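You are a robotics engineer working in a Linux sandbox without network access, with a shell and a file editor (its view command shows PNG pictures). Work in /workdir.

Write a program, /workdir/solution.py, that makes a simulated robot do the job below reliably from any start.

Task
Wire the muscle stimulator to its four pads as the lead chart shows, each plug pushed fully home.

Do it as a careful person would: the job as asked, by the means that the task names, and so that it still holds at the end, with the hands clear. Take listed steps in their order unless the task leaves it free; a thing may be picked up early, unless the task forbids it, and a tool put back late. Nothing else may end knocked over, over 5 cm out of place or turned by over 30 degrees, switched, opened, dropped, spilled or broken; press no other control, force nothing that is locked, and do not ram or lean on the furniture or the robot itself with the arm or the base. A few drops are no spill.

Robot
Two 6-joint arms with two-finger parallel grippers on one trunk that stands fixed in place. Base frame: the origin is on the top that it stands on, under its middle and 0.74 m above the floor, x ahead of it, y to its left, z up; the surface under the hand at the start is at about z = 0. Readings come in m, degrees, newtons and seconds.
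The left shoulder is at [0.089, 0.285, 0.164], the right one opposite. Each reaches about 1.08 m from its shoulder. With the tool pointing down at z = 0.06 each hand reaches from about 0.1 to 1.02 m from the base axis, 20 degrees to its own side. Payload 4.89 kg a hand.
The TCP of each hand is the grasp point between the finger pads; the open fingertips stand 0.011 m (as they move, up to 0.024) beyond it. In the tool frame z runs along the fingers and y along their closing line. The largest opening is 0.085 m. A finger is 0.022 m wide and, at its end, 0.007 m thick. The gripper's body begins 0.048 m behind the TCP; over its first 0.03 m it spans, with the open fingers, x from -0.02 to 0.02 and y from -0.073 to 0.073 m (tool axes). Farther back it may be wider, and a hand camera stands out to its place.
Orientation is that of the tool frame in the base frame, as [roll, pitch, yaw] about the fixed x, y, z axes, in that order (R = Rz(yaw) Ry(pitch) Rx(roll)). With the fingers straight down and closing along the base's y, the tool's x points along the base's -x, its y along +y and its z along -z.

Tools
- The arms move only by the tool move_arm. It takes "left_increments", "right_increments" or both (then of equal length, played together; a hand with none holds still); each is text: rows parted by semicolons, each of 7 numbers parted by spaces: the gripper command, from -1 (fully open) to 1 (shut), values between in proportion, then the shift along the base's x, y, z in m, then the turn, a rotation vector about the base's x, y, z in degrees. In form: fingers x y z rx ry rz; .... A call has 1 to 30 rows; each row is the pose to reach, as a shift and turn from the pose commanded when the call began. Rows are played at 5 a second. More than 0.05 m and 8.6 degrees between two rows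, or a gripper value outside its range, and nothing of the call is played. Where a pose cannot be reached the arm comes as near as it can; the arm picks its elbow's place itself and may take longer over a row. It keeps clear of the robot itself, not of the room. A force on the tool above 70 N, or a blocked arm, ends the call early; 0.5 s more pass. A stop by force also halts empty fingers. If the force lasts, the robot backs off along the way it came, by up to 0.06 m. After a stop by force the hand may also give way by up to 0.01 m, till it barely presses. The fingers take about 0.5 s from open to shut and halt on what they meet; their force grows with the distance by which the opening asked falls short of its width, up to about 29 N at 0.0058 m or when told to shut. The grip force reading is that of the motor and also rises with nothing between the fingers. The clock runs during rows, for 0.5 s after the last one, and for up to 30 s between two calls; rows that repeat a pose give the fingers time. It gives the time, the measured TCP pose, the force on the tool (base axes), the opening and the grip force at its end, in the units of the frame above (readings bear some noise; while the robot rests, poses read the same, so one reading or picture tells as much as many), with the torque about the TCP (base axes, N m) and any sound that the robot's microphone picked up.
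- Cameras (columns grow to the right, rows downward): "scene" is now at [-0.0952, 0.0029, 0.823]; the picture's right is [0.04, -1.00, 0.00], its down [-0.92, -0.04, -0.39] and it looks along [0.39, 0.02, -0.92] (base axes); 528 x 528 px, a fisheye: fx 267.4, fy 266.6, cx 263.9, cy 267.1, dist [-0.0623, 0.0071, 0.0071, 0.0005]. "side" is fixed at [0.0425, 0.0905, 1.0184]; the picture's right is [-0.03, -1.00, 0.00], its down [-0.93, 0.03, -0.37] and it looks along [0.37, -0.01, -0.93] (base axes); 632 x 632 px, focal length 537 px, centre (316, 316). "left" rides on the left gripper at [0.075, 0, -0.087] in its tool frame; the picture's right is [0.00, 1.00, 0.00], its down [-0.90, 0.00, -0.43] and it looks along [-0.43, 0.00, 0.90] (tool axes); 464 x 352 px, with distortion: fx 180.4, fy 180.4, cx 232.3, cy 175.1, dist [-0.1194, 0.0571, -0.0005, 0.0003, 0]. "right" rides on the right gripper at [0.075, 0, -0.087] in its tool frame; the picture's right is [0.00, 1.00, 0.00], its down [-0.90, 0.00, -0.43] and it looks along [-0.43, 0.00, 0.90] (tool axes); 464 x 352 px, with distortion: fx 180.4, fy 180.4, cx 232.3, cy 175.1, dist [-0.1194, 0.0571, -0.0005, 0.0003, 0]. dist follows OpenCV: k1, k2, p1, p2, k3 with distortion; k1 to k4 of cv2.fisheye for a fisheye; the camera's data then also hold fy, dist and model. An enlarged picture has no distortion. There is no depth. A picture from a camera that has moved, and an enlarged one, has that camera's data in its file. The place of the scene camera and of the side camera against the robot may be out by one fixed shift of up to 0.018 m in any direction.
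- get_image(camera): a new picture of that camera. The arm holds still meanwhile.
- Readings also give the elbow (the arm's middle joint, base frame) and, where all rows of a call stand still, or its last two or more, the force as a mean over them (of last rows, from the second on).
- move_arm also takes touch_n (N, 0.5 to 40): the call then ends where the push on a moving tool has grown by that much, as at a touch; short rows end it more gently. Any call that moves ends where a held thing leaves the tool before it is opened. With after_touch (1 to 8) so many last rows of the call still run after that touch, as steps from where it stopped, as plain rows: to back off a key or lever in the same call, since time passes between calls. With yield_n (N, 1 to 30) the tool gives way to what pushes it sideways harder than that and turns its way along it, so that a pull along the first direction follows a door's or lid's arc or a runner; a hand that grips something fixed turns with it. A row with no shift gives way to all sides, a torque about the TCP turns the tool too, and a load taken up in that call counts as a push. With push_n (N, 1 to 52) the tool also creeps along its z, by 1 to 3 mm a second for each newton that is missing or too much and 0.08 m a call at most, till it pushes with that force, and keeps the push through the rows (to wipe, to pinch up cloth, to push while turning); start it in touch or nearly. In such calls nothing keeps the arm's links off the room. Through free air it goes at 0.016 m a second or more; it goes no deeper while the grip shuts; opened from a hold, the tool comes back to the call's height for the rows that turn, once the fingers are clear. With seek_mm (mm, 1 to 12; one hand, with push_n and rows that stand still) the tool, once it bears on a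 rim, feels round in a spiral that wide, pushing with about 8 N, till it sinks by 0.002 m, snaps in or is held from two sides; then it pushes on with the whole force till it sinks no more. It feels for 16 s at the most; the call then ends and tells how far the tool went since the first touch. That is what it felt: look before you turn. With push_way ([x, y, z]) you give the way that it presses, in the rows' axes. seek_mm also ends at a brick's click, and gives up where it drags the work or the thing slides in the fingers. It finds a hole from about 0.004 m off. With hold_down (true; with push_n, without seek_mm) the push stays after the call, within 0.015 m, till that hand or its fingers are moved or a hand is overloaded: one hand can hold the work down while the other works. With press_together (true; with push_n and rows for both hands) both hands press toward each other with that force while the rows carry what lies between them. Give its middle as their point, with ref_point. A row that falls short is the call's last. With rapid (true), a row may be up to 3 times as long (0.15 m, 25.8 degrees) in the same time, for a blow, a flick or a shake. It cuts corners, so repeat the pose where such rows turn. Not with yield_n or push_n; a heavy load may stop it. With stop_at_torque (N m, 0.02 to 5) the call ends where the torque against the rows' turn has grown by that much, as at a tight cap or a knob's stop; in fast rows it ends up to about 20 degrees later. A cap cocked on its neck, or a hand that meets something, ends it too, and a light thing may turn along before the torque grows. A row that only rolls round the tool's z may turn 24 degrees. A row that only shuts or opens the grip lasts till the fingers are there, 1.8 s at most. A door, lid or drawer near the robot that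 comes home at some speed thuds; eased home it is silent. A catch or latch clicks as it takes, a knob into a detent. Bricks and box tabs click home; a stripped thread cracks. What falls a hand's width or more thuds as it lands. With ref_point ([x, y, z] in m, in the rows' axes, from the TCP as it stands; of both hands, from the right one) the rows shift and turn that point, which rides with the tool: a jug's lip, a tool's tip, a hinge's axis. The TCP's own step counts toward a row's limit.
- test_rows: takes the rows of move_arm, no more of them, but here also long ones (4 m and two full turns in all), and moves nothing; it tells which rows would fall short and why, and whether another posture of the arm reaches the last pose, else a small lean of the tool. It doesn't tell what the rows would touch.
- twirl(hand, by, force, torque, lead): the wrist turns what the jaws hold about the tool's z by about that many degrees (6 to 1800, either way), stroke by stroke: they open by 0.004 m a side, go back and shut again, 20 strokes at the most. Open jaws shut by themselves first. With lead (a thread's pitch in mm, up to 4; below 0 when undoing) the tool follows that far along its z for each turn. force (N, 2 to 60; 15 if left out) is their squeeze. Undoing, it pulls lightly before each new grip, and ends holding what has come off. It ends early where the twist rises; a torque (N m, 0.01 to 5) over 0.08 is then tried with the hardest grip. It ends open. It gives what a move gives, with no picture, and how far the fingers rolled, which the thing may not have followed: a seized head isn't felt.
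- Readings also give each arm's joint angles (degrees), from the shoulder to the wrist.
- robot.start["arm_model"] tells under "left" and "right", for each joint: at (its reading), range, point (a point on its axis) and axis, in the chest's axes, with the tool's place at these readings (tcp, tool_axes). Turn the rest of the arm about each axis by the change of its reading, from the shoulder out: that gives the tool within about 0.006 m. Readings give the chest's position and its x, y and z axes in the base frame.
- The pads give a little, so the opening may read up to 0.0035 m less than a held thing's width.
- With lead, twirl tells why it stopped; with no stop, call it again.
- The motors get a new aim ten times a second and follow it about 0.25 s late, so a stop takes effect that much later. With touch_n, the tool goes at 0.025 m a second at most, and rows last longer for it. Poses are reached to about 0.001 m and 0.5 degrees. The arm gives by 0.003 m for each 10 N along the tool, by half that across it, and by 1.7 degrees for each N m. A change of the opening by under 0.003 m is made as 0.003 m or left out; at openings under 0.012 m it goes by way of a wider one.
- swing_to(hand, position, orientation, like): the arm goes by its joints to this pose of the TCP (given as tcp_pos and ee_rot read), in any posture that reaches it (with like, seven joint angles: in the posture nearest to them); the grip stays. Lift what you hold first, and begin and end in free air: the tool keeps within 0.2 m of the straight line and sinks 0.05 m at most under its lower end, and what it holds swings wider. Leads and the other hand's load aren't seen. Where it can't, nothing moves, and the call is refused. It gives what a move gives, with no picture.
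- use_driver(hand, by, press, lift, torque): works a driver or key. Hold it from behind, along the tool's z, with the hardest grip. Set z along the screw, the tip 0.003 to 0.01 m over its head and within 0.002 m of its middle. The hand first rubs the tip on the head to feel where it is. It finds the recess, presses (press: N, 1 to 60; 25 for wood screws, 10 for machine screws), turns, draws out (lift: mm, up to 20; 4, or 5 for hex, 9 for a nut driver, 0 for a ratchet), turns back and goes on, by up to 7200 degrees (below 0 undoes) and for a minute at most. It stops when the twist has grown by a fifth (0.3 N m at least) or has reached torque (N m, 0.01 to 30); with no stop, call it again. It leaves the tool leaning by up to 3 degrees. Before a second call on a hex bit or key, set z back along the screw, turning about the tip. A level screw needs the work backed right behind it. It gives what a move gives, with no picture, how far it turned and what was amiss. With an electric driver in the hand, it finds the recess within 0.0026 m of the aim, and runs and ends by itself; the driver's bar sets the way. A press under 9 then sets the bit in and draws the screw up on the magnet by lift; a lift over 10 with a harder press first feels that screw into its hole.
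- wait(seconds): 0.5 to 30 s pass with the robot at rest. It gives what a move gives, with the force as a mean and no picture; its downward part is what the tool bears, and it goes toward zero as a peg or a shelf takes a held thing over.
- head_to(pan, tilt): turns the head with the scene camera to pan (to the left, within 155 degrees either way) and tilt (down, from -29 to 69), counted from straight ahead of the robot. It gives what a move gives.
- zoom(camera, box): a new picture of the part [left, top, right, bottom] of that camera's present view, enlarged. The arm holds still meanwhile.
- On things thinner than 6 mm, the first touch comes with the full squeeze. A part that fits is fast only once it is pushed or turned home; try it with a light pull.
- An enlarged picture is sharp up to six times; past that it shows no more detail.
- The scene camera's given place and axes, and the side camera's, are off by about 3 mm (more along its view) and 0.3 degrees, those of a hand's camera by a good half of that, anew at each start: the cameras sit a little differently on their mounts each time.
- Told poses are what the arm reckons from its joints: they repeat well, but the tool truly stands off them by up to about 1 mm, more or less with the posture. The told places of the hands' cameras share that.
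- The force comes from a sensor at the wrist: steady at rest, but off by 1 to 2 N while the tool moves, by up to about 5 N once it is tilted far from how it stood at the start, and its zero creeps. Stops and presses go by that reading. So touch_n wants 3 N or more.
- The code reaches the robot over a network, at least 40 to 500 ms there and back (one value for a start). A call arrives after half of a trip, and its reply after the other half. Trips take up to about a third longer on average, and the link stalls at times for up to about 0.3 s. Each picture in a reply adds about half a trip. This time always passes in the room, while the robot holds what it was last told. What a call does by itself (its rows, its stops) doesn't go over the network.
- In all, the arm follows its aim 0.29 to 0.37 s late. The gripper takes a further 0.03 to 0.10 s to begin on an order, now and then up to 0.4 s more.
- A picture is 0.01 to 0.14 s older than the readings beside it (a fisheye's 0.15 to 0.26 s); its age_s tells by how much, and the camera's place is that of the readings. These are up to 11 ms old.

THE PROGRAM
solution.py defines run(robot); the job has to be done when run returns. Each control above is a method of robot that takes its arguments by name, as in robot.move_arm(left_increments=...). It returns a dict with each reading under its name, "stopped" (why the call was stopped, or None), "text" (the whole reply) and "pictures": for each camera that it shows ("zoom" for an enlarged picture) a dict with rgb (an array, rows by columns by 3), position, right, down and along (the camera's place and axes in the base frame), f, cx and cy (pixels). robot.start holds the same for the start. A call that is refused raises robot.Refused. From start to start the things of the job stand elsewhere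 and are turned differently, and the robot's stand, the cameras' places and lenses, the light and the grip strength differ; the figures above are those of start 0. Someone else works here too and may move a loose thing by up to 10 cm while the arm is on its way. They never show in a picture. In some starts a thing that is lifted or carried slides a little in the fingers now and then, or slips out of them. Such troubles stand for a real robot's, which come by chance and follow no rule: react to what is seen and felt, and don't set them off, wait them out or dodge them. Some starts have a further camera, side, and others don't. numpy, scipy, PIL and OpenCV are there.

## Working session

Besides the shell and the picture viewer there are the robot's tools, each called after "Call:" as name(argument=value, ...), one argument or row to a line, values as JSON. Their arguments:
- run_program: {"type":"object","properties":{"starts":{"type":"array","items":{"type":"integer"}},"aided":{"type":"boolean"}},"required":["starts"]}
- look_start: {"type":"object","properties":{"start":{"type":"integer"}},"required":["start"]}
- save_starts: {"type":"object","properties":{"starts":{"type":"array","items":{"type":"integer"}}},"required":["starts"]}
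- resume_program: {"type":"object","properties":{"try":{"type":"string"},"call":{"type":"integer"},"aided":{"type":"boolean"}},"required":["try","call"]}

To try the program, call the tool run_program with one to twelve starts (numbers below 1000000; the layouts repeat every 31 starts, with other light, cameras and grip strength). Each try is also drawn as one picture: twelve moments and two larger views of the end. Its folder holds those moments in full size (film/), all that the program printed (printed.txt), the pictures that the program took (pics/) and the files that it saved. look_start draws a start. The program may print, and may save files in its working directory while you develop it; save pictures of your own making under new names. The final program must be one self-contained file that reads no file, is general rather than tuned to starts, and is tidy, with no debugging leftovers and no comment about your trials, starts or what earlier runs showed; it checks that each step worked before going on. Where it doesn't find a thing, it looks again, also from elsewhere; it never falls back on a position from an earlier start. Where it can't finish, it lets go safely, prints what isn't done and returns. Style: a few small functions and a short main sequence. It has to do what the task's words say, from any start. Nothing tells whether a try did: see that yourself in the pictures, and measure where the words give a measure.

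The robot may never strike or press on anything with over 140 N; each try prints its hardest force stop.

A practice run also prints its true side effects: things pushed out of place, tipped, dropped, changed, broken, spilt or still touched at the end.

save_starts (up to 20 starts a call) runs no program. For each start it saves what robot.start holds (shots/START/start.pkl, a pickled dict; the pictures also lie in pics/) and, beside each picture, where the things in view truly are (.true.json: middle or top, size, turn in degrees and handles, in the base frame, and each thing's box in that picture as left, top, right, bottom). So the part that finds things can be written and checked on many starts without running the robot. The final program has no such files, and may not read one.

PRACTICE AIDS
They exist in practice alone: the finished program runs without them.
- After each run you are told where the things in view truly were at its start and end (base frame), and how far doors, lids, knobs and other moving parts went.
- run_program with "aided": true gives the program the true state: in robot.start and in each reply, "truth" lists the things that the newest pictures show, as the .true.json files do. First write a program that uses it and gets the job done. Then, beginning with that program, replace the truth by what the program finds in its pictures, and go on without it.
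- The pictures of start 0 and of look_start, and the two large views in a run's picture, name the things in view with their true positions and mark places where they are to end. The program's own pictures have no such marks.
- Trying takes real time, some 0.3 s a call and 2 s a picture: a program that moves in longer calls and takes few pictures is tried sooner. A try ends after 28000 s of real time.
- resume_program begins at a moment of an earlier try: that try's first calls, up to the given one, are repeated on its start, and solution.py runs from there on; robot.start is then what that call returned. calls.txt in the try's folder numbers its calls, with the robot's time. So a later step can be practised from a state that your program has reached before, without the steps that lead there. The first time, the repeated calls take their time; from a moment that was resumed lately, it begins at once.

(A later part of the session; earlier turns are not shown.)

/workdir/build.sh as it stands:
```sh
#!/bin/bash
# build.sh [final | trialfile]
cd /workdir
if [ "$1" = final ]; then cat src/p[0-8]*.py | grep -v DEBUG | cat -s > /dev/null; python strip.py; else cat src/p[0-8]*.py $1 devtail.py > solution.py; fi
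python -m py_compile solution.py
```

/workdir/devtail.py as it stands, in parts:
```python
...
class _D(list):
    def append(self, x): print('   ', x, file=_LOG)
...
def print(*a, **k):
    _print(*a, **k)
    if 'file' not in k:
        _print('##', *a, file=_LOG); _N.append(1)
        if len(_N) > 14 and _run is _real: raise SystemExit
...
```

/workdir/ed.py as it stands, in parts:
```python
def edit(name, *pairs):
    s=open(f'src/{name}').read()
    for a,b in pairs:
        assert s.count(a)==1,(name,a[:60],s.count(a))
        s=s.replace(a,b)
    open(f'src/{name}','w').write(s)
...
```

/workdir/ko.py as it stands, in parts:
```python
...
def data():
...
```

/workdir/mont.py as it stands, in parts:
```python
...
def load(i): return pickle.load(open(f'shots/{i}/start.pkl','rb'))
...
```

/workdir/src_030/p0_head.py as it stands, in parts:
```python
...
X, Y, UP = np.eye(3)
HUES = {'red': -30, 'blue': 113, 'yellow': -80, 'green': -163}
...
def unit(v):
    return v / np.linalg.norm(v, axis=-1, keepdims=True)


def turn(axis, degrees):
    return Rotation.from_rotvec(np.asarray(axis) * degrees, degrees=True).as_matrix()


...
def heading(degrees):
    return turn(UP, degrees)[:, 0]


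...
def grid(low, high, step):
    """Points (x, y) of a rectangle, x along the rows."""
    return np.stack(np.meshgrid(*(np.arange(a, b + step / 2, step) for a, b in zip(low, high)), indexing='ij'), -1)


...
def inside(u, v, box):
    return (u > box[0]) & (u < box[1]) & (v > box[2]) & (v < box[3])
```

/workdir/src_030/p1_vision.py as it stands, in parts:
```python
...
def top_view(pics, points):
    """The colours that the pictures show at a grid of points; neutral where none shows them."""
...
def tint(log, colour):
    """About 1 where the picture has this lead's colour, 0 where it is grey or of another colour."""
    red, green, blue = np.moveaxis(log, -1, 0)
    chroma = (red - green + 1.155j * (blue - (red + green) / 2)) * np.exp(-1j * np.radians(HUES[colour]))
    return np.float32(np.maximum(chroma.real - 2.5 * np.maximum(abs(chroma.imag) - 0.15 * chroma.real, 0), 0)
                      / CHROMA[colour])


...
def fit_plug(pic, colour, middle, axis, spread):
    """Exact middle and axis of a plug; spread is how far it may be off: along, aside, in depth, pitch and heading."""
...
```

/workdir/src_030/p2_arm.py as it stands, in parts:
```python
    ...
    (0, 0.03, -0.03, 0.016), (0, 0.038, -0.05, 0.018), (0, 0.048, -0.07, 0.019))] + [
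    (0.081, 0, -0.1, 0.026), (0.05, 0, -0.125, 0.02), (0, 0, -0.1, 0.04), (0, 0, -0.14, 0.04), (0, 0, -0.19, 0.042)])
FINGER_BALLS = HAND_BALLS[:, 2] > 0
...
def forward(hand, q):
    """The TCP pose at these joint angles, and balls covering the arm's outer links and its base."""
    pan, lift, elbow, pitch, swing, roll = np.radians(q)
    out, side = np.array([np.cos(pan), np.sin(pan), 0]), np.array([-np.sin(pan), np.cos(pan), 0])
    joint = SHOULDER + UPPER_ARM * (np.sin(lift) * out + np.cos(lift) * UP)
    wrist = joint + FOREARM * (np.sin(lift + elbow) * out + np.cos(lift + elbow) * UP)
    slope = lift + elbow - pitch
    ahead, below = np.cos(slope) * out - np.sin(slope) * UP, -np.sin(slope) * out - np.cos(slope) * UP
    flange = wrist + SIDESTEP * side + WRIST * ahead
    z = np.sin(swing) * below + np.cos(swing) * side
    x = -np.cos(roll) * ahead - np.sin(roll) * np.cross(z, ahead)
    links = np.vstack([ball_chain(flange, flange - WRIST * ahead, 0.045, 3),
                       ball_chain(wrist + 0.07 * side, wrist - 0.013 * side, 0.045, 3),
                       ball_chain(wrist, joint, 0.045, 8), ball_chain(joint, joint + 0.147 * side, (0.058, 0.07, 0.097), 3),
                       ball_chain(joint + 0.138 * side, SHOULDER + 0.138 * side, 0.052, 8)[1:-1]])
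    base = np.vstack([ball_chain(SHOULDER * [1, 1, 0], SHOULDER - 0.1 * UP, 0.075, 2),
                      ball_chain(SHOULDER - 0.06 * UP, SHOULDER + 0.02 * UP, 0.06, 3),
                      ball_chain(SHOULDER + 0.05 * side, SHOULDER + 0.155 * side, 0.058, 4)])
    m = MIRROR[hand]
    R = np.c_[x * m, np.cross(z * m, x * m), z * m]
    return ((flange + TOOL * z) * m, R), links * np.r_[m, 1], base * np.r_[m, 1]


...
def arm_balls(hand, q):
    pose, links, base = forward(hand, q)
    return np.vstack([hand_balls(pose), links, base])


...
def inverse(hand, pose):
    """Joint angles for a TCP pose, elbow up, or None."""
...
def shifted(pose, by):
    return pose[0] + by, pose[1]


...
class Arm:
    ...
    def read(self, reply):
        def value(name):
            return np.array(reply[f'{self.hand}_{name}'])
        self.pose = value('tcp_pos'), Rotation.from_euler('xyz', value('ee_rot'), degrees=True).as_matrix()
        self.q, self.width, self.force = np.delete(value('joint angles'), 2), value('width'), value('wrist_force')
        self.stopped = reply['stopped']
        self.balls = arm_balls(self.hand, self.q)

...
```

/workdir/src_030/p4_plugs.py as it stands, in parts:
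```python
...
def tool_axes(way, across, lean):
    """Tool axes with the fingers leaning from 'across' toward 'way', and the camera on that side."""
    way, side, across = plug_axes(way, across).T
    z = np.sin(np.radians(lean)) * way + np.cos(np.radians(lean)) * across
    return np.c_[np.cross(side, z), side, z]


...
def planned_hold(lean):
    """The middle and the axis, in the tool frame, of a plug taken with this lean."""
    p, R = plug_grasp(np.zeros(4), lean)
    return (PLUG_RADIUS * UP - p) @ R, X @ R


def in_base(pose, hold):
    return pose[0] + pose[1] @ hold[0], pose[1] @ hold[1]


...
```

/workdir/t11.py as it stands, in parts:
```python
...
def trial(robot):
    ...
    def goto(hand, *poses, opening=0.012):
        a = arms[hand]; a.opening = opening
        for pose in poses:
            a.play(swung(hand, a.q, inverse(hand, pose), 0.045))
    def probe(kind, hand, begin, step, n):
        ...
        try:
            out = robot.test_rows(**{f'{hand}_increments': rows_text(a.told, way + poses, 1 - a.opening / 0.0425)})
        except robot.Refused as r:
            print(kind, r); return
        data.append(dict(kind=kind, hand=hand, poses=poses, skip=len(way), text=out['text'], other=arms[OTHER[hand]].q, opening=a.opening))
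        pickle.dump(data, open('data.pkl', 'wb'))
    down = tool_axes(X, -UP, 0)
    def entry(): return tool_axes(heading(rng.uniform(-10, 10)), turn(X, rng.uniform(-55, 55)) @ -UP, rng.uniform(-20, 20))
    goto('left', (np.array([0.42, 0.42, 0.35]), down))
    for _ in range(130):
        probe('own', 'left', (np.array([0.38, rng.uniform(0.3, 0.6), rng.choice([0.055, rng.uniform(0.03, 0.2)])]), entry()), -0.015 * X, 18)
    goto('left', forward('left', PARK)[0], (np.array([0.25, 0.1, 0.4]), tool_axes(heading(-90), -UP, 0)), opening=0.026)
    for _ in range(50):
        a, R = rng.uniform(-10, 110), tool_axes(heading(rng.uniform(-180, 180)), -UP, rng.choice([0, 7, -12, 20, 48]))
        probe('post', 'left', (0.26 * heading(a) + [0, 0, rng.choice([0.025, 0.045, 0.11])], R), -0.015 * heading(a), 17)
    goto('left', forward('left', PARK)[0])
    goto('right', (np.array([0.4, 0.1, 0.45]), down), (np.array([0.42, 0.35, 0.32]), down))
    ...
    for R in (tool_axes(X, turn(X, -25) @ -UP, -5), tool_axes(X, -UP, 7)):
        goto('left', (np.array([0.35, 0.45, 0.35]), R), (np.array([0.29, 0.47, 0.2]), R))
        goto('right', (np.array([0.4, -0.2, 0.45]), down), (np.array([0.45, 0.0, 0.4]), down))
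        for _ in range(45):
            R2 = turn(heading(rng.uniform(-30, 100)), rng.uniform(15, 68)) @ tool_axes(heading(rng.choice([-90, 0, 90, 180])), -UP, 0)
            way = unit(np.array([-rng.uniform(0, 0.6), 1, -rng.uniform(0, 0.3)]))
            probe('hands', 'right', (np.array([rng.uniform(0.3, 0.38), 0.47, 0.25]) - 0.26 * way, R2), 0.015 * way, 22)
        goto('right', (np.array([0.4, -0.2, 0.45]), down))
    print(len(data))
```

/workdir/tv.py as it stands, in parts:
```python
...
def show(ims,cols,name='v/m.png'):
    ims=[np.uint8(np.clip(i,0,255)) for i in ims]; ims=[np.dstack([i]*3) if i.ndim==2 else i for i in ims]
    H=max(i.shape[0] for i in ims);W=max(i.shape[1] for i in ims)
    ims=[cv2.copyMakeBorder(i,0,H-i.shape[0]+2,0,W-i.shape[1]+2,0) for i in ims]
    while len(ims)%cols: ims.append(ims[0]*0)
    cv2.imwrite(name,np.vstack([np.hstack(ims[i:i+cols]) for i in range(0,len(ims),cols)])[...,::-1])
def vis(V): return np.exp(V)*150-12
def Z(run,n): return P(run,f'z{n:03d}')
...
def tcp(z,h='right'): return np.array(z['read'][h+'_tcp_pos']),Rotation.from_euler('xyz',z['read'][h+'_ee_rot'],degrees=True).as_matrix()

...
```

```bash
cd /workdir && python - <<'E'
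s=open('t11.py').read()
i=s.index("    goto('left', (np.array([0.42, 0.42, 0.35]), down))"); j=s.index("    print(len(data))")
s=s[:i]+'''    goto('right', (np.array([0.45, -0.1, 0.35]), down), (np.array([0.42, 0.2, 0.28]), down))
    for _ in range(40):
        R = tool_axes(heading(rng.uniform(-10, 10)), turn(X, rng.uniform(-10, 55)) @ -UP, rng.uniform(-20, 20))
        probe('other', 'right', (np.array([0.38, rng.uniform(0.25, 0.45), rng.choice([0.055, rng.uniform(0.03, 0.2)])]), R), -0.015 * X, 18)
    goto('right', (np.array([0.45, -0.1, 0.35]), down))
    for R in (tool_axes(X, turn(X, rng.uniform(-40, 0)) @ -UP, -5), tool_axes(X, turn(X, rng.uniform(0, 20)) @ -UP, 7)):
        goto('left', (np.array([0.4, 0.42, 0.35]), R), (np.array([0.33, 0.36, 0.15]), R))
        for _ in range(70):
            R2 = turn(heading(rng.uniform(-30, 100)), rng.uniform(15, 68)) @ tool_axes(heading(rng.choice([-90, 0, 90, 180])), -UP, 0)
            way = unit(np.array([-rng.uniform(0, 1), 1, -rng.uniform(0, 0.3)]))
            probe('hands', 'right', (np.array([rng.uniform(0.34, 0.42), 0.36, 0.21]) - 0.26 * way, R2), 0.015 * way, 22)
'''+s[j:]
open('t12.py','w').write(s)
from tv1 import *
down = tool_axes(X, -UP, 0)
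for p in ([0.45,-0.1,0.35],[0.42,0.2,0.28]): print(inverse('right',(np.array(p),down)))
for a in (-40,0,20):
  for p in ([0.4,0.42,0.35],[0.33,0.36,0.15]): print(inverse('left',(np.array(p),tool_axes(X, turn(X, a) @ -UP, -5))))
E
./build.sh t12.py
```

```text
[  24.    -0.8   90.3   89.6   90.  -156. ]
[  49.1   30.    61.5   91.5   90.  -130.9]
[-43.2 -14.4 102.4  54.6  66.  127.7]
[-44.  -22.5 137.7  81.5  66.4 126.9]
[-21.8 -21.3 105.6  79.6  91.9 158.3]
[-15.2 -28.2 139.  105.9  91.3 164.9]
None
None
```

Call:
run_program(
  starts=[0,6],
  aided=true,
)

```text
start 0: the program ran to its end; ended at 98 s after 170 calls; force stops 0; side effects: none; picture: runs/032_start0/film.png
truly, at the start (base frame, m): red lead middle [0.336, -0.224, 0.004]; red plug middle [0.204, -0.156, 0.006], turned -102.0 degrees; red plug middle [0.191, -0.2, 0.006], turned -96.0 degrees; blue lead middle [0.369, -0.201, 0.003]; blue plug middle [0.235, -0.242, 0.006], turned -51.0 degrees; blue plug middle [0.243, -0.296, 0.006], turned -70.0 degrees; yellow lead middle [0.317, 0.358, 0.002]; yellow plug middle [0.168, 0.355, 0.006], turned -79.0 degrees; yellow plug middle [0.177, 0.309, 0.006], turned -79.0 degrees; green lead middle [0.437, 0.442, 0.003]; green plug middle [0.29, 0.415, 0.006], turned -70.0 degrees; green plug middle [0.307, 0.37, 0.006], turned -73.0 degrees; lead chart middle [0.585, -0.091, 0.089], turned -85.0 degrees; muscle stimulator middle [0.37, 0.195, 0.037], turned -82.0 degrees; leaflet middle [0.881, -0.23, 0.133], turned 90.0 degrees
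truly, at the end (base frame, m): red lead middle [0.336, -0.224, 0.004]; red plug middle [0.204, -0.156, 0.006], turned -102.0 degrees; red plug middle [0.191, -0.2, 0.006], turned -96.0 degrees; blue lead middle [0.369, -0.201, 0.003]; blue plug middle [0.235, -0.242, 0.006], turned -51.0 degrees; blue plug middle [0.243, -0.296, 0.006], turned -70.0 degrees; yellow lead middle [0.317, 0.358, 0.002]; yellow plug middle [0.168, 0.355, 0.006], turned -79.0 degrees; yellow plug middle [0.177, 0.309, 0.006], turned -79.0 degrees; green lead middle [0.437, 0.442, 0.003]; green plug middle [0.29, 0.415, 0.006], turned -70.0 degrees; green plug middle [0.307, 0.37, 0.006], turned -73.0 degrees; muscle stimulator middle [0.37, 0.195, 0.037], turned -82.0 degrees; lead chart middle [0.585, -0.091, 0.089], turned -85.0 degrees; pad board middle [0.195, 0.085, 0.014], turned -93.0 degrees; clear tube middle [0.345, -0.425, 0.064], turned 180.0 degrees
158

start 6: the program crashed; ended at 72 s after 108 calls; force stops 0; side effects: none; picture: runs/032_start6/film.png
truly, at the start (base frame, m): red lead middle [0.207, 0.025, 0.002]; red plug middle [0.103, 0.129, 0.006], turned -122.0 degrees; red plug middle [0.072, 0.095, 0.006], turned -129.0 degrees; blue lead middle [0.305, -0.044, 0.003]; blue plug middle [0.16, 0.007, 0.006], turned -99.0 degrees; blue plug middle [0.159, -0.041, 0.006], turned -107.0 degrees; yellow lead middle [0.459, 0.841, 0.002]; yellow plug middle [0.309, 0.837, 0.006], turned -80.0 degrees; yellow plug middle [0.318, 0.792, 0.006], turned -80.0 degrees; green lead middle [0.326, 0.636, 0.002]; green plug middle [0.187, 0.659, 0.006], turned -106.0 degrees; green plug middle [0.175, 0.616, 0.006], turned -106.0 degrees; lead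 chart middle [0.491, 0.314, 0.089], turned -83.0 degrees; clear tube middle [0.295, -0.125, 0.064], turned 180.0 degrees; clear tube middle [0.295, -0.185, 0.064], turned 180.0 degrees; pad board middle [0.243, 0.255, 0.014], turned -87.0 degrees
truly, at the end (base frame, m): red lead middle [0.207, 0.025, 0.002]; red plug middle [0.103, 0.129, 0.006], turned -122.0 degrees; red plug middle [0.072, 0.095, 0.006], turned -129.0 degrees; blue lead middle [0.305, -0.044, 0.003]; blue plug middle [0.16, 0.007, 0.006], turned -99.0 degrees; blue plug middle [0.159, -0.041, 0.006], turned -107.0 degrees; yellow lead middle [0.459, 0.841, 0.002]; yellow plug middle [0.309, 0.837, 0.006], turned -80.0 degrees; yellow plug middle [0.318, 0.792, 0.006], turned -80.0 degrees; green lead middle [0.326, 0.636, 0.002]; green plug middle [0.187, 0.659, 0.006], turned -106.0 degrees; green plug middle [0.175, 0.616, 0.006], turned -106.0 degrees; lead chart middle [0.491, 0.314, 0.089], turned -83.0 degrees; clear tube middle [0.295, -0.125, 0.064], turned 180.0 degrees; clear tube middle [0.295, -0.185, 0.064], turned 180.0 degrees; muscle stimulator middle [0.293, 0.491, 0.037], turned -93.0 degrees
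Traceback (most recent call last):
  File "solution.py", line 1823, in run
    with suppress(SystemExit): _run(_Spy(robot))
                               ~~~~^^^^^^^^^^^^^
  File "solution.py", line 1780, in trial
    goto('left', (np.array([0.4, 0.42, 0.35]), R), (np.array([0.33, 0.36, 0.15]), R))
    ~~~~^^^^^^^^^^^^^^^^^^^^^^^^^^^^^^^^^^^^^^^^^^^^^^^^^^^^^^^^^^^^^^^^^^^^^^^^^^^^^
  File "solution.py", line 1759, in goto
    a.play(swung(hand, a.q, inverse(hand, pose), 0.045))
           ~~~~~^^^^^^^^^^^^^^^^^^^^^^^^^^^^^^^^^^^^^^^
  File "solution.py", line 545, in swung
    probe = [forward(hand, q)[0] for q in np.linspace(start, end, 13)]
                                          ~~~~~~~~~~~^^^^^^^^^^^^^^^^
TypeError: unsupported operand type(s) for -: 'NoneType' and 'float'
```

```bash
cd /workdir && python - <<'E'
from ed import *
edit('p2_arm.py',("    (0.081, 0, -0.1, 0.026), (0.05, 0, -0.125, 0.02), (0, 0, -0.1, 0.04), (0, 0, -0.14, 0.04), (0, 0, -0.19, 0.042)])",
"    (0.081, 0, -0.1, 0.026), (0.05, 0, -0.125, 0.02), (-0.016, 0, -0.06, 0.02), (0, 0, -0.1, 0.04), (0, 0, -0.14, 0.04),\n    (0, 0, -0.19, 0.042)])"),
("SHOULDER + 0.155 * side, 0.058, 4)","SHOULDER + 0.136 * side, 0.058, 4)"))
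E
cat > ko5.py <<'E'
from tv1 import *
import re
for s in (0,6):
    for d in pickle.load(open(f'runs/032_start{s}/data.pkl','rb')):
        m=re.search(r"row (\d+): ([^;]*); short by ([\d.]+) m and ([\d.]+)",d['text'])
        if not m: continue
        k=int(m.group(1))-1-d['skip']; short=float(m.group(3))
        if k<1 or short>0.02 or float(m.group(4))>0.5 or 'joint' in m.group(2): continue
        way=unit(d['poses'][1][0]-d['poses'][0][0]); pose=shifted(d['poses'][k],-short*way); q=inverse(d['hand'],pose)
        if q is None: continue
        a,b=arm_balls('right',q),arm_balls('left',d['other'])
        G=cdist(a[:,:3],b[:,:3])-a[:,3:]-b[:,3]
        print(d['kind'],round(G.min()*1e3),*np.unravel_index(G.argmin(),G.shape),m.group(2)[-22:],round(q[2]))
E
python ko5.py | sort -k1,1 -k2,2n | awk '{printf "%s | ", $0; if (NR%3==0) print ""}' | sed 's/meet the other arm//g'
```

```text
hands -50 13 18 uld  59 | hands -50 6 18 uld  33 | hands -45 16 17 uld  78 | 
hands -41 17 15 uld  56 | hands -40 5 17 uld  74 | hands -38 17 15 uld  68 | 
hands -37 16 17 uld  72 | hands -37 4 17 uld  62 | hands -37 4 17 uld  69 | 
hands -35 11 17 uld  31 | hands -35 12 15 uld  69 | hands -35 5 17 uld  79 | 
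hands -33 11 17 uld  40 | hands -33 6 18 uld  44 | hands -32 5 17 uld  57 | 
hands -30 12 15 uld  63 | hands -30 4 17 uld  42 | hands -28 11 14 uld  55 | 
hands -28 4 17 uld  63 | hands -27 16 15 uld  32 | hands -27 17 15 uld  69 | 
hands -24 4 17 uld  59 | hands -22 4 17 uld  88 | hands -21 16 17 uld  58 | 
hands -21 6 18 uld  64 | hands -19 12 15 uld  33 | hands -19 4 6 uld  65 | 
hands -18 5 17 uld  67 | hands -12 4 6 uld  76 | hands -6 6 18 uld  61 | 
other 7 13 47 uld  66 | other 8 13 47 uld  78 | other 9 1 44 uld  81 | 
other 12 16 47 uld  54 | other 14 16 47 uld  52 | other 15 16 47 uld  72 | 
other 17 13 46 uld  79 | other 17 13 47 uld  52 | other 17 13 47 uld  64 | 
other 17 16 44 uld  85 | other 17 16 44 uld  89 | other 17 8 47 uld  75 | 
other 18 13 47 uld  66 | other 18 8 44  meet the robot's body 101 | other 19 16 47 uld  82 | 
other 19 19 47 uld  63 | other 19 8 47 uld  97 | other 20 11 44  meet the robot's body 90 | 
other 20 16 44 uld  85 | other 20 17 47 uld  56 | other 21 11 44  meet the robot's body 87 | 
other 21 13 46 uld  87 | other 22 11 44 uld  75 | other 23 16 44  meet the robot's body 93 | 
other 24 8 44  meet the robot's body 105 | other 25 12 44  meet the robot's body 66 | other 25 16 44 uld  92 | 
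other 25 8 44  meet the robot's body 104 | other 25 8 44  meet the robot's body 94 | other 26 8 44  meet the robot's body 84 | 
other 27 16 44 uld  76 | other 27 17 47 uld  54 | other 28 8 44  meet the robot's body 101 | 
other 28 8 44  meet the robot's body 86 | other 29 8 44  meet the robot's body 91 | other 30 18 47 uld  54 | 
other 31 16 44 uld  80 | other 31 18 47 uld  46 | other 31 18 47 uld  71 | 
other 32 1 44  meet the robot's body 64 | other 32 16 44 uld  83 | other 32 18 47 uld  71 | 
other 34 16 44 uld  61 | 
```

```bash
cd /workdir && ls runs | tr '\n' ' '; grep -h "'seat'" runs/030*/log.txt | awk -F, '$3+0<0.7 || $4+0>1.5' | sort | uniq -c | head -40; grep -n "0.35, 11.5" runs/030*/log.txt; cat wk.sh seg.sh
```

```text
003_start0 004_start0 005_start0 006_start0 007_start0 008_start0 009_start0 010_start0 011_start0 011_start2 011_start6 012_start0 012_start1 012_start10 012_start2 012_start3 012_start4 012_start5 012_start6 012_start7 012_start8 012_start9 013_start0 014_start0 015_start0 015_start7 016_start11 017_start0 018_start1 018_start11 019_start11 020_start11 021_start0 021_start11 022_start11 022_start14 022_start17 022_start2 022_start6 022_start7 023_start10 023_start11 023_start14 023_start2 024_start10 024_start11 024_start14 024_start2 025_start10 026_start10 027_start10 027_start14 027_start19 027_start6 028_start1 028_start14 028_start6 028_start8 029_start6 030_start14 030_start3 030_start5 030_start6 031_start0 031_start6 032_start0 032_start6       1     ('seat', 'green', 0.51, -1.0, 0.51)
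      1     ('seat', 'green', 0.53, -1.2, 0.53)
      1     ('seat', 'green', 0.53, -2.0, 0.53)
      1     ('seat', 'green', 0.54, -1.2, 0.54)
      1     ('seat', 'green', 0.55, -1.0, 0.55)
      2     ('seat', 'green', 0.55, -1.5, 0.55)
      1     ('seat', 'green', 0.56, -1.2, 0.56)
      1     ('seat', 'green', 0.57, -0.7, 0.57)
      2     ('seat', 'green', 0.58, -0.2, 0.58)
      1     ('seat', 'green', 0.58, -0.7, 0.58)
      1     ('seat', 'green', 0.58, -1.2, 0.58)
      1     ('seat', 'green', 0.58, 0.5, 0.58)
      1     ('seat', 'green', 0.59, -0.5, 0.59)
      6     ('seat', 'green', 0.59, -0.7, 0.59)
      2     ('seat', 'green', 0.59, -1.0, 0.59)
      1     ('seat', 'green', 0.6, -0.7, 0.6)
      1     ('seat', 'green', 0.6, 1.0, 0.6)
      1     ('seat', 'green', 0.61, -0.7, 0.61)
      1     ('seat', 'green', 0.61, 0.8, 0.61)
      1     ('seat', 'green', 0.62, -0.2, 0.62)
      1     ('seat', 'green', 0.62, -0.5, 0.62)
      1     ('seat', 'green', 0.62, 0.8, 0.62)
      1     ('seat', 'green', 0.63, -0.2, 0.63)
      1     ('seat', 'green', 0.63, 0.0, 0.63)
      1     ('seat', 'green', 0.63, 0.3, 0.63)
      1     ('seat', 'green', 0.63, 0.8, 0.63)
      1     ('seat', 'green', 0.63, 1.0, 0.63)
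      2     ('seat', 'green', 0.64, -0.2, 0.64)
      1     ('seat', 'green', 0.64, 0.0, 0.64)
      1     ('seat', 'green', 0.64, 0.3, 0.64)
      1     ('seat', 'green', 0.64, 1.3, 0.64)
      1     ('seat', 'green', 0.65, -0.2, 0.65)
      1     ('seat', 'green', 0.65, 0.0, 0.65)
      1     ('seat', 'green', 0.65, 0.3, 0.65)
      1     ('seat', 'green', 0.66, -0.2, 0.66)
      1     ('seat', 'green', 0.66, -0.5, 0.66)
      1     ('seat', 'green', 0.66, 0.0, 0.66)
      3     ('seat', 'green', 0.66, 0.3, 0.66)
      5     ('seat', 'green', 0.67, -0.2, 0.67)
      6     ('seat', 'green', 0.67, -0.5, 0.67)
runs/030_start6/log.txt:768:    ('seat', 'yellow', 0.35, 11.5, 0.03)
#!/bin/bash
for r in "$@"; do echo == $r; grep -E "^##|'work'" runs/$r/log.txt | sed -E "s/array//g; s/np.float64//g; s/ +/ /g; s/'//g" | awk '/work/{n++; printf "%d", n} {print}' | cut -c1-130; done
#!/bin/bash
# seg.sh run k [k2] : log of the k-th work item
a=$(grep -n "'work'" runs/$1/log.txt | sed -n "$2p" | cut -d: -f1); k2=${3:-$2}; b=$(grep -n "'work'" runs/$1/log.txt | sed -n "$((k2+1))p" | cut -d: -f1)
sed -n "$a,$((${b:-99999}-1))p" runs/$1/log.txt | grep -v -E "look_over|^    \('(pad|output)', np|'gap'.*\(0.0\)" | sed -E "s/<take_step//; s/<run//g; s/array//g; s/np.float64//g; s/the commanded pose.*//; s/\['hardest[^]]*\]//; s/ +/ /g" | cut -c1-${W:-200}
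```

```bash
cd /workdir && ./wk.sh 030_start6 030_start5 030_start3 030_start14; sed -n 735,800p runs/030_start6/log.txt | cut -c1-170
```

```text
== 030_start6
1 (work, green, [pad, output], slide_back, ([ 0.294, 0.49 , 0. , -3. ]), ((0.03300000000000003),))
2 (work, green, [pad, output], move_lead, ([0.4035, 0.6685, 0. , 0. ]), )
3 (work, green, [pad, output], plug_in, ([ 0.3345, 0.0115, 0. , 190. ]), (pad, right, 48))
4 (work, green, [output], move_lead, ([ 0.3615, 0.2725, 0. , 90. ]), )
5 (work, green, [output], plug_in, ([ 0.453, 0.094, 0. , 210. ]), (output, right, -20))
6 (work, red, [pad, output], plug_in, ([ 0.1065, 0.1285, 0. , 150. ]), (pad, left, 48))
7 (work, red, [output], plug_in, ([ 0.0765, 0.0865, 0. , 210. ]), (output, left, 16))
8 (work, blue, [pad, output], plug_in, ([ 0.165, 0.01 , 0. , 180. ]), (pad, left, 48))
9 (work, blue, [output], plug_in, ([ 0.177 , -0.0485, 0. , 230. ]), (output, left, 7))
10 (work, yellow, [pad, output], plug_in, ([ 0.3135, 0.8365, 0. , 190. ]), (output, left, -12))
## yellow lead: the left arm did not get there: None
11 (work, yellow, [pad, output], move_lead, ([ 0.297 , 0.7495, 0. , 100. ]), )
## yellow lead: the right arm did not get there: None
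12 (work, yellow, [pad, output], move_lead, ([ 0.33 , 0.6925, 0. , 140. ]), )
13 (work, yellow, [pad, output], plug_in, ([ 0.3255, 0.751 , 0. , 190. ]), (output, left, -20))
## yellow lead: the yellow plug is not where it should be
14 (work, yellow, [pad, output], plug_in, ([ 0.327 , 0.7495, 0. , 200. ]), (output, left, -12))
## yellow lead: the yellow plug is not where it should be
15 (work, yellow, [pad, output], plug_in, ([0.5655, 0.7 , 0. , 0. ]), (output, left, -12))
16 (work, yellow, [pad, output], push_again, ([0.273 , 0.4719, 0.036 ]), )
## yellow lead: the yellow plug is not in the fingers
17 (work, yellow, [pad, output], push_again, ([0.273 , 0.4719, 0.036 ]), )
## yellow lead: the yellow plug is not in the fingers
18 (work, yellow, [pad, output], plug_in, ([ 0.3315, 0.721 , 0. , 160. ]), (output, left, -20))
## yellow lead: the yellow plug is not where it should be
19 (work, yellow, [pad, output], plug_in, ([ 0.3315, 0.7195, 0. , 160. ]), (output, left, -20))
## yellow lead: the yellow plug is not where it should be
20 (work, yellow, [pad, output], move_lead, ([ 0.3735, 0.679 , 0. , 100. ]), )
21 (work, yellow, [pad, output], plug_in, ([ 0.36 , 0.6985, 0. , 150. ]), (output, left, -12))
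22 (work, yellow, [pad], plug_in, ([ 0.426, 0.73 , 0. , 80. ]), (pad, left, 42))
== 030_start5
1 (work, red, [pad, output], slide_back, ([0.318, 0.398, 0. , 3. ]), ((0.03300000000000003),))
2 (work, red, [pad, output], plug_in, ([ 0.285 , 0.0055, 0. , 160. ]), (pad, right, 48))
3 (work, red, [output], plug_in, ([ 0.2625, -0.0425, 0. , 260. ]), (output, left, -5))
## red lead: the left arm did not get there: None
4 (work, red, [output], plug_in, ([ 0.2625, -0.0395, 0. , 280. ]), (output, left, -12))
5 (work, blue, [pad, output], move_lead, ([ 0.4155, -0.1415, 0. , 90. ]), )
6 (work, blue, [pad, output], plug_in, ([ 0.3795, -0.0065, 0. , 170. ]), (pad, left, 48))
7 (work, blue, [output], plug_in, ([ 0.396 , -0.1055, 0. , 350. ]), (output, left, -12))
8 (work, yellow, [pad, output], plug_in, ([ 0.1665, 0.6895, 0. , 170. ]), (output, left, 7))
9 (work, yellow, [pad], move_lead, ([ 0.246, 0.583, 0. , 150. ]), )
10 (work, yellow, [pad], plug_in, ([ 0.252, 0.592, 0. , 200. ]), (pad, left, 48))
11 (work, green, [pad, output], move_lead, ([ 0.5655, 0.586 , 0. , 30. ]), )
12 (work, green, [pad, output], plug_in, ([ 0.303 , 0.6505, 0. , 180. ]), (output, left, 7))
13 (work, green, [pad], plug_in, ([ 0.261, 0.583, 0. , 160. ]), (pad, left, 36))
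## green lead: the pad board is not where it was
14 (work, green, [pad], plug_in, ([ 0.261, 0.583, 0. , 180. ]), (pad, left, 48))
15 (work, red, [], tug_cord, ([ 0.168 , 0.4945, 0. , 30. ]), ((0, -35), ([0.0576, 0.0397, 0.015 ])))
## red lead: there is no room for the hand
16 (work, red, [], tug_cord, ([ 0.198, 0.496, 0. , 170. ]), ((0, 35), ([0.0253, 0.0653, 0.015 ])))
17 (work, red, [], tug_cord, ([ 0.2055, 0.3655, 0. , 170. ]), ((20, 20), ([ 0.0344, -0.0609, 0.015 ])))
## red lead: the red lead is not where it was
18 (work, red, [], tug_cord, ([ 0.1995, 0.505 , 0. , 170. ]), ((0, 35), ([0.0224, 0.0663, 0.015 ])))
19 (work, red, [], tug_cord, ([ 0.1695, 0.367 , 0. , 170. ]), ((0, 35), ([ 0.063 , -0.0305, 0.015 ])))
## red lead: the red lead is not where it was
20 (work, red, [], tug_cord, ([ 0.219 , 0.3415, 0. , 130. ]), ((0, 20), ([ 0.0282, -0.0641, 0.015 ])))
## red lead: the red lead is not where it was
21 (work, red, [], tug_cord, ([ 0.246 , 0.2935, 0. , 100. ]), ((0, 20), ([ 0.0579, -0.0394, 0.015 ])))
## red lead: the red lead is not where it was
22 (work, red, [], tug_cord, ([ 0.1695, 0.367 , 0. , 170. ]), ((0, 35), ([ 0.063 , -0.0305, 0.015 ])))
## red lead: the red lead is not where it was
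23 (work, red, [], tug_cord, ([ 0.219 , 0.3415, 0. , 130. ]), ((0, 20), ([ 0.0282, -0.0641, 0.015 ])))
## red lead: the red lead is not where it was
24 (work, red, [], tug_cord, ([0.186 , 0.5125, 0. , 0. ]), ((20, -35), ([0.0564, 0.0414, 0.015 ])))
25 (work, red, [], tug_cord, ([ 0.2415, 0.295 , 0. , 100. ]), ((0, 0), ([ 0.0577, -0.0397, 0.015 ])))
## red lead: the red lead is not where it was
26 (work, red, [], tug_cord, ([ 0.1845, 0.517 , 0. , 20. ]), ((0, -35), ([0.0552, 0.043 , 0.015 ])))
27 (work, red, [], tug_cord, ([ 0.2175, 0.5125, 0. , 140. ]), ((0, 35), ([0.0235, 0.066 , 0.015 ])))
## red lead: there is no room for the hand
28 (work, red, [], tug_cord, ([ 0.195 , 0.3595, 0. , 150. ]), ((0, 35), ([ 0.0305, -0.063 , 0.015 ])))
## red lead: the red lead is not where it was
29 (work, red, [], tug_cord, ([ 0.168 , 0.4945, 0. , 80. ]), ((-20, -35), ([0.0186, 0.0675, 0.015 ])))
## red lead: there is no room for the hand
30 (work, red, [], tug_cord, ([ 0.189, 0.523, 0. , 10. ]), ((0, -35), ([0.0547, 0.0437, 0.015 ])))
31 (work, red, [], tug_cord, ([ 0.21 , 0.5425, 0. , 140. ]), ((20, 35), ([0.0542, 0.0443, 0.015 ])))
## red lead: something lies in the way of the fingers
32 (work, red, [], tug_cord, ([ 0.2055, 0.5425, 0. , 150. ]), ((20, 35), ([0.0535, 0.0451, 0.015 ])))
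33 (work, red, [], tug_cord, ([0.1875, 0.5425, 0. , 0. ]), ((0, -35), ([0.0505, 0.0485, 0.015 ])))
## red lead: the red lead is not where it was
== 030_start3
1 (work, green, [pad, output], move_lead, ([ 0.3255, 0.385 , 0. , 50. ]), )
2 (work, green, [pad, output], plug_in, ([ 0.3075, 0.328 , 0. , 180. ]), (output, right, -5))
3 (work, green, [pad], plug_in, ([ 0.2565, 0.454 , 0. , 130. ]), (pad, right, 48))
4 (work, red, [pad, output], plug_in, ([ 0.207, -0.194, 0. , 150. ]), (pad, right, 42))
5 (work, red, [output], plug_in, ([ 0.195 , -0.2285, 0. , 270. ]), (output, left, 7))
6 (work, blue, [pad, output], move_lead, ([ 0.5625, -0.335 , 0. , 0. ]), )
7 (work, blue, [pad, output], plug_in, ([ 0.3345, -0.2135, 0. , 160. ]), (pad, right, 48))
8 (work, blue, [output], plug_in, ([ 0.3795, -0.2315, 0. , 280. ]), (output, right, 7))
9 (work, yellow, [pad, output], move_lead, ([ 0.363 , 0.5305, 0. , 20. ]), )
10 (work, yellow, [pad, output], plug_in, ([ 0.4125, 0.415 , 0. , 180. ]), (output, left, 7))
11 (work, yellow, [pad], plug_in, ([ 0.5385, 0.376 , 0. , 10. ]), (pad, right, 42))
== 030_start14
1 (work, green, [pad, output], slide_back, ([0.332, 0.442, 0. , 3. ]), ((0.01811943300038296),))
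2 (work, green, [pad, output], move_lead, ([ 0.2385, 0.475 , 0. , 150. ]), )
3 (work, green, [pad, output], plug_in, ([ 0.5985, 0.727 , 0. , 80. ]), (output, left, 16))
4 (work, green, [pad], move_lead, ([ 0.4635, 0.511 , 0. , 100. ]), )
5 (work, green, [pad], plug_in, ([ 0.2685, 0.043 , 0. , 160. ]), (pad, left, 48))
6 (work, red, [pad, output], move_lead, ([ 0.159 , 0.1795, 0. , 90. ]), )
7 (work, red, [pad, output], plug_in, ([ 0.1245, 0.0115, 0. , 200. ]), (pad, right, 48))
## red lead: the red plug does not enter its hole
8 (work, red, [pad, output], plug_in, ([ 0.1395, -0.047 , 0. , 250. ]), (pad, right, 42))
9 (work, red, [output], plug_in, ([ 0.0645, 0.0655, 0. , 310. ]), (output, left, 7))
## red lead: something lies in the way of the fingers
10 (work, red, [output], plug_in, ([ 0.0645, 0.0655, 0. , 310. ]), (output, left, 7))
## red lead: something lies in the way of the fingers
11 (work, yellow, [pad, output], move_lead, ([ 0.1965, 0.6625, 0. , 150. ]), )
12 (work, yellow, [pad, output], plug_in, ([ 0.2625, 0.667 , 0. , 190. ]), (output, left, -12))
## yellow lead: the right hand does not bear on the stimulator
13 (work, yellow, [pad, output], plug_in, ([ 0.306, 0.646, 0. , 340. ]), (output, left, -20))
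14 (work, yellow, [pad], move_lead, ([ 0.195 , 0.3775, 0. , 130. ]), )
15 (work, yellow, [pad], move_lead, ([ 0.384 , 0.6355, 0. , 60. ]), )
16 (work, yellow, [pad], move_lead, ([ 0.285 , 0.6535, 0. , 40. ]), )
17 (work, yellow, [pad], plug_in, ([ 0.198, 0.601, 0. , 190. ]), (pad, left, 48))
18 (work, blue, [pad, output], plug_in, ([ 0.267 , -0.0665, 0. , 200. ]), (pad, right, 48))
19 (work, blue, [output], plug_in, ([ 0.258, -0.008, 0. , 240. ]), (output, left, -12))
20 (work, red, [output], move_lead, ([ 0.0585, 0.1585, 0. , 60. ]), )
21 (work, red, [output], plug_in, ([ 0.1995, 0.049 , 0. , 50. ]), (output, left, -5))
## red lead: something lies in the way of the fingers
22 (work, red, [output], plug_in, ([ 0.1965, 0.049 , 0. , 60. ]), (output, left, -5))
## red lead: the red plug is not in the fingers
## the pad board or the stimulator is not in view
## the pad board or the stimulator is not in view
## the pad board or the stimulator is not in view
## the pad board or the stimulator is not in view
## the pad board or the stimulator is not in view
## the pad board or the stimulator is not in view
## Not done: the red lead into output 1
    ('peck', (0, -1.6), 1.3, (array([ 0.0115, -0.0008,  0.0177]), array([ 0.9795,  0.    , -0.2015])))
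471 t1003 find_hole<plug_in<take_step l [0.2319 0.4813 0.0578] [165, 11, -9] F [1.9, 0.8, 2.1] w 0.0116 36.8   
472 t1004 find_hole<plug_in<take_step l [0.234  0.479  0.0566] [165, 11, -9] F [1.2, 0.8, 1.9] w 0.0116 36.9   
473 t1007 find_hole<plug_in<take_step l [0.2435 0.4782 0.0569] [164, 11, -9] F [-2.0, 2.1, 2.4] w 0.012 37.2   
    ('peck', (1.5, 0), 6.5, (array([ 0.0115, -0.0008,  0.0177]), array([ 0.9795,  0.    , -0.2015])))
474 t1013 travel<brace<push_home r [0.3278 0.219  0.2702] [-176, 6, -95] F [-0.8, -0.8, 1.3] w 0.012 0.0   
475 t1015 travel<brace<push_home r [0.3353 0.3935 0.1757] [-173, 13, -89] F [-0.8, -0.3, 0.3] w 0.012 0.2   
476 t1017 brace<push_home<plug_in r [0.3442 0.4067 0.118 ] [-173, 13, -89] F [0.1, -0.1, 1.2] w 0.012 0.0   
477 t1019 bear_down<push_home<plug_in r [0.3408 0.4064 0.0997] [-173, 13, -89] F [-10.3, -8.9, 37.8] w 0.0132 3.3   
478 t1022 push_home<plug_in<take_step l [0.2539 0.4776 0.057 ] [165, 11, -9] F [1.0, 1.2, 1.9] w 0.012 36.5 oF [-14.1, -6.2, 39.4]  row 11 (left hand): TOUCH; the 
    ('pushed', 17.1, array([ 3.07  ,  1.4318, -0.5701]))
479 t1023 grip<let_go<push_home l [0.2534 0.4775 0.0574] [165, 11, -9] F [0.8, 1.0, 2.0] w 0.0256 0.0 oF [-12.2, -6.9, 37.6]  
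480 t1025 let_go<push_home<plug_in l [0.2624 0.4864 0.1554] [165, 11, -9] F [0.8, 0.3, 1.4] w 0.0256 0.0 oF [-11.8, -6.3, 37.6]  
481 t1027 ease_off<withdraw<take_step r [0.3432 0.4062 0.104 ] [-172, 13, -89] F [-0.7, -0.1, 0.7] w 0.0127 0.1   
482 t1028 ease_off<withdraw<take_step r [0.3357 0.3933 0.1625] [-172, 13, -89] F [-0.5, 0.4, 0.9] w 0.0132 0.0   
483 t1034 travel<park<withdraw r [ 0.1001 -0.1489  0.6823] [-179, 9, -122] F [0.1, -0.1, 0.8] w 0.0127 0.1   
484 t1037 travel<park<withdraw r [-0.0398 -0.2129  0.6719] [-180, 0, -100] F [0.3, -0.7, 0.7] w 0.0127 0.1   
485 t1042 travel<park<withdraw l [0.2682 0.2228 0.4595] [172, -3, -140] F [0.1, 0.5, 0.8] w 0.0256 0.1   
486 t1046 travel<park<withdraw l [-0.0391  0.2138  0.6715] [180, 0, 100] F [0.2, 0.5, 0.9] w 0.0256 0.1   
487 z145 look<look_over<survey scene real 1644
488 z146 look<look_over<survey scene real 1645
489 z147 look<look_over<survey scene real 1646
    ('pad', np.float32(0.81))
    ('output', np.float32(0.49))
490 z148 look<check_seats<survey scene real 1648
    ('flat', np.float64(0.71), array([ 0.2447,  0.256 , -0.0019,  2.7213, -0.2891, -0.2301]))
    ('seat', 'red', 0.78, -1.0, 0.78)
    ('seat', 'blue', 0.79, 0.0, 0.79)
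    ('seat', 'green', 0.65, 0.0, 0.65)
491 z149 look<check_seats<survey scene real 1649
    ('flat', np.float64(0.89), array([ 0.3289,  0.4869,  0.0005, -6.8705, -0.4382, -0.1694]))
    ('seat', 'red', 0.72, -0.7, 0.72)
    ('seat', 'blue', 0.89, -0.5, 0.89)
    ('seat', 'yellow', 0.35, 11.5, 0.03)
    ('seat', 'green', 0.86, -0.5, 0.86)
    ('work', 'yellow', ['pad', 'output'], 'push_again', array([0.273 , 0.4719, 0.036 ]), '')
492 t1056 travel<carry<push_again l [0.2954 0.2383 0.4476] [171, -4, -127] F [0.1, 0.8, 1.2] w 0.0256 0.1   
493 t1060 travel<carry<push_again l [0.2896 0.495  0.1921] [164, 11, -9] F [0.7, 1.1, 2.2] w 0.0256 0.0   
494 z150 look<carry<push_again left real 1658
    ('output', np.float32(0.66))
    ('flat', np.float64(0.96), array([ 0.3309,  0.4897,  0.001 , -6.6836, -0.0427, -0.082 ]))
495 t1063 take_aim<push_again<take_step l [0.263  0.4793 0.1241] [164, 11, -10] F [1.2, 1.2, 1.7] w 0.0256 0.1   
496 z151 look<take_aim<push_again left real 1661
    ('flat', np.float64(0.95), array([ 0.331 ,  0.4894,  0.0013, -6.6193, -0.0831, -0.1913]))
497 t1065 push_again<take_step<run l [0.2503 0.4916 0.0941] [165, 11, -10] F [1.5, 1.1, 2.3] w 0.0256 0.0   
498 t1067 push_again<take_step<run l [0.241  0.4822 0.0563] [165, 11, -10] F [0.9, 1.3, 2.6] w 0.0256 0.1   
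499 t1068 grip<push_again<take_step l [0.241  0.4821 0.0563] [165, 11, -10] F [1.1, 1.5, 2.4] w 0.002 37.0   
## yellow lead: the yellow plug is not in the fingers
500 t1070 grip<let_go<withdraw l [0.241  0.4821 0.0563] [165, 11, -10] F [0.9, 1.7, 2.1] w 0.026 0.1   
501 t1072 let_go<withdraw<take_step l [0.2504 0.4908 0.1544] [165, 11, -10] F [1.1, 0.2, 0.9] w 0.026 0.1   
502 t1077 travel<park<withdraw l [0.268  0.231  0.4599] [172, -3, -140] F [0.2, 0.0, 0.6] w 0.026 0.1   
503 t1081 travel<park<withdraw l [-0.0394  0.214   0.6722] [180, 0, 100] F [0.5, -0.3, -0.1] w 0.026 0.1   
504 z152 look<look_over<survey scene real 1687
505 z153 look<look_over<survey scene real 1688
506 z154 look<look_over<survey scene real 1689
    ('pad', np.float32(0.81))
    ('output', np.float32(0.47))
507 z155 look<check_seats<survey scene real 1691
    ('flat', np.float64(0.71), array([ 0.2447,  0.256 , -0.0018,  2.7144, -0.2787, -0.212 ]))
    ('seat', 'red', 0.79, -1.0, 0.79)
    ('seat', 'blue', 0.78, 0.0, 0.78)
    ('seat', 'green', 0.68, 0.0, 0.68)
508 z156 look<check_seats<survey scene real 1693
    ('flat', np.float64(0.91), array([ 0.329 ,  0.4871,  0.0002, -6.8833, -0.4167, -0.1092]))
    ('seat', 'red', 0.71, -0.7, 0.71)
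    ('seat', 'blue', 0.9, -0.2, 0.9)
```

```bash
cd /workdir && cat > cb.py <<'E'
from tv1 import *
import re
def picks(runs):
    for run in runs:
        col=None; L=open(f'runs/{run}/log.txt').read().split('\n')
        for i,l in enumerate(L):
            m=re.search(r"'work', '(\w+)'",l)
            if m: col=m.group(1)
            m=re.search(r" z(\d+) look<pick_plug",l)
            if m:
                j=next((k for k in range(i,len(L)) if "'work'" in L[k]),len(L))
                yield run,int(m.group(1)),col,[x[3:] for x in L[i:j] if x.startswith('##')]
def plug_of(z,col):
    h=z['cam']; p,R=tcp(z,h); way=unit(np.cross(R[:,1],-UP)); way=way*np.sign(way@R[:,0]); lean=np.degrees(np.arcsin(R[:,2]@way))
    mid,ax=in_base((p,R),planned_hold(lean))
    return fit_plug(z['pic'],col,mid,ax,(0.003,0.003,0.003,5,3)),(p,R),lean
if __name__=='__main__':
  out=[]
  for run,n,col,tr in picks([r for r in sorted(os.listdir('runs')) if '027'<=r[:3]<='030'] if (os:=__import__('os')) else 0):
    z=Z(run,n)
    try: (mid,ax),pose,lean=plug_of(z,col)
    except Trouble: print(run,n,'nofit'); continue
    out.append((run,n,col,tr,mid,ax,pose,lean))
  pickle.dump(out,open('/tmp/picks.pkl','wb')); print(len(out))
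E
python cb.py; cat > cb2.py <<'E'
from tv1 import *
out=pickle.load(open('/tmp/picks.pkl','rb')); ims=[]
for run,n,col,tr,mid,ax,pose,lean in out:
    pic=Z(run,n)['pic']; step=0.0003
    u,v=np.moveaxis(grid((-0.035,-0.02),(0.035,0.02),step),-1,0); side=np.cross(UP,ax)
    view=top_view([pic],mid*[1,1,0]+0.004*UP+u[...,None]*ax+v[...,None]*side)
    m=np.max([tint(view,c) for c in HUES],0)>0.4
    zone=inside(u,abs(v),(-0.02,0.025,0.008,0.0125))
    a=(m&zone).sum()*step**2*1e6
    im=np.ascontiguousarray(np.uint8(np.clip(vis(view),0,255))[::-1,::-1]); cv2.putText(im,f'{a:.0f} {run[1:3]}s{run[9:]}',(0,12),0,0.45,(255,255,255) if not tr else (255,0,255)); cv2.putText(im,f'{n} {lean:.0f}',(0,225),0,0.45,(255,255,255))
    ims.append((a,im))
ims.sort(key=lambda t:-t[0]); print([round(a) for a,_ in ims]); show([i for _,i in ims[:36]],12)
E
python cb2.py
```

```text
84
[64, 52, 47, 35, 0, 0, 0, 0, 0, 0, 0, 0, 0, 0, 0, 0, 0, 0, 0, 0, 0, 0, 0, 0, 0, 0, 0, 0, 0, 0, 0, 0, 0, 0, 0, 0, 0, 0, 0, 0, 0, 0, 0, 0, 0, 0, 0, 0, 0, 0, 0, 0, 0, 0, 0, 0, 0, 0, 0, 0, 0, 0, 0, 0, 0, 0, 0, 0, 0, 0, 0, 0, 0, 0, 0, 0, 0, 0, 0, 0, 0, 0, 0, 0]
```

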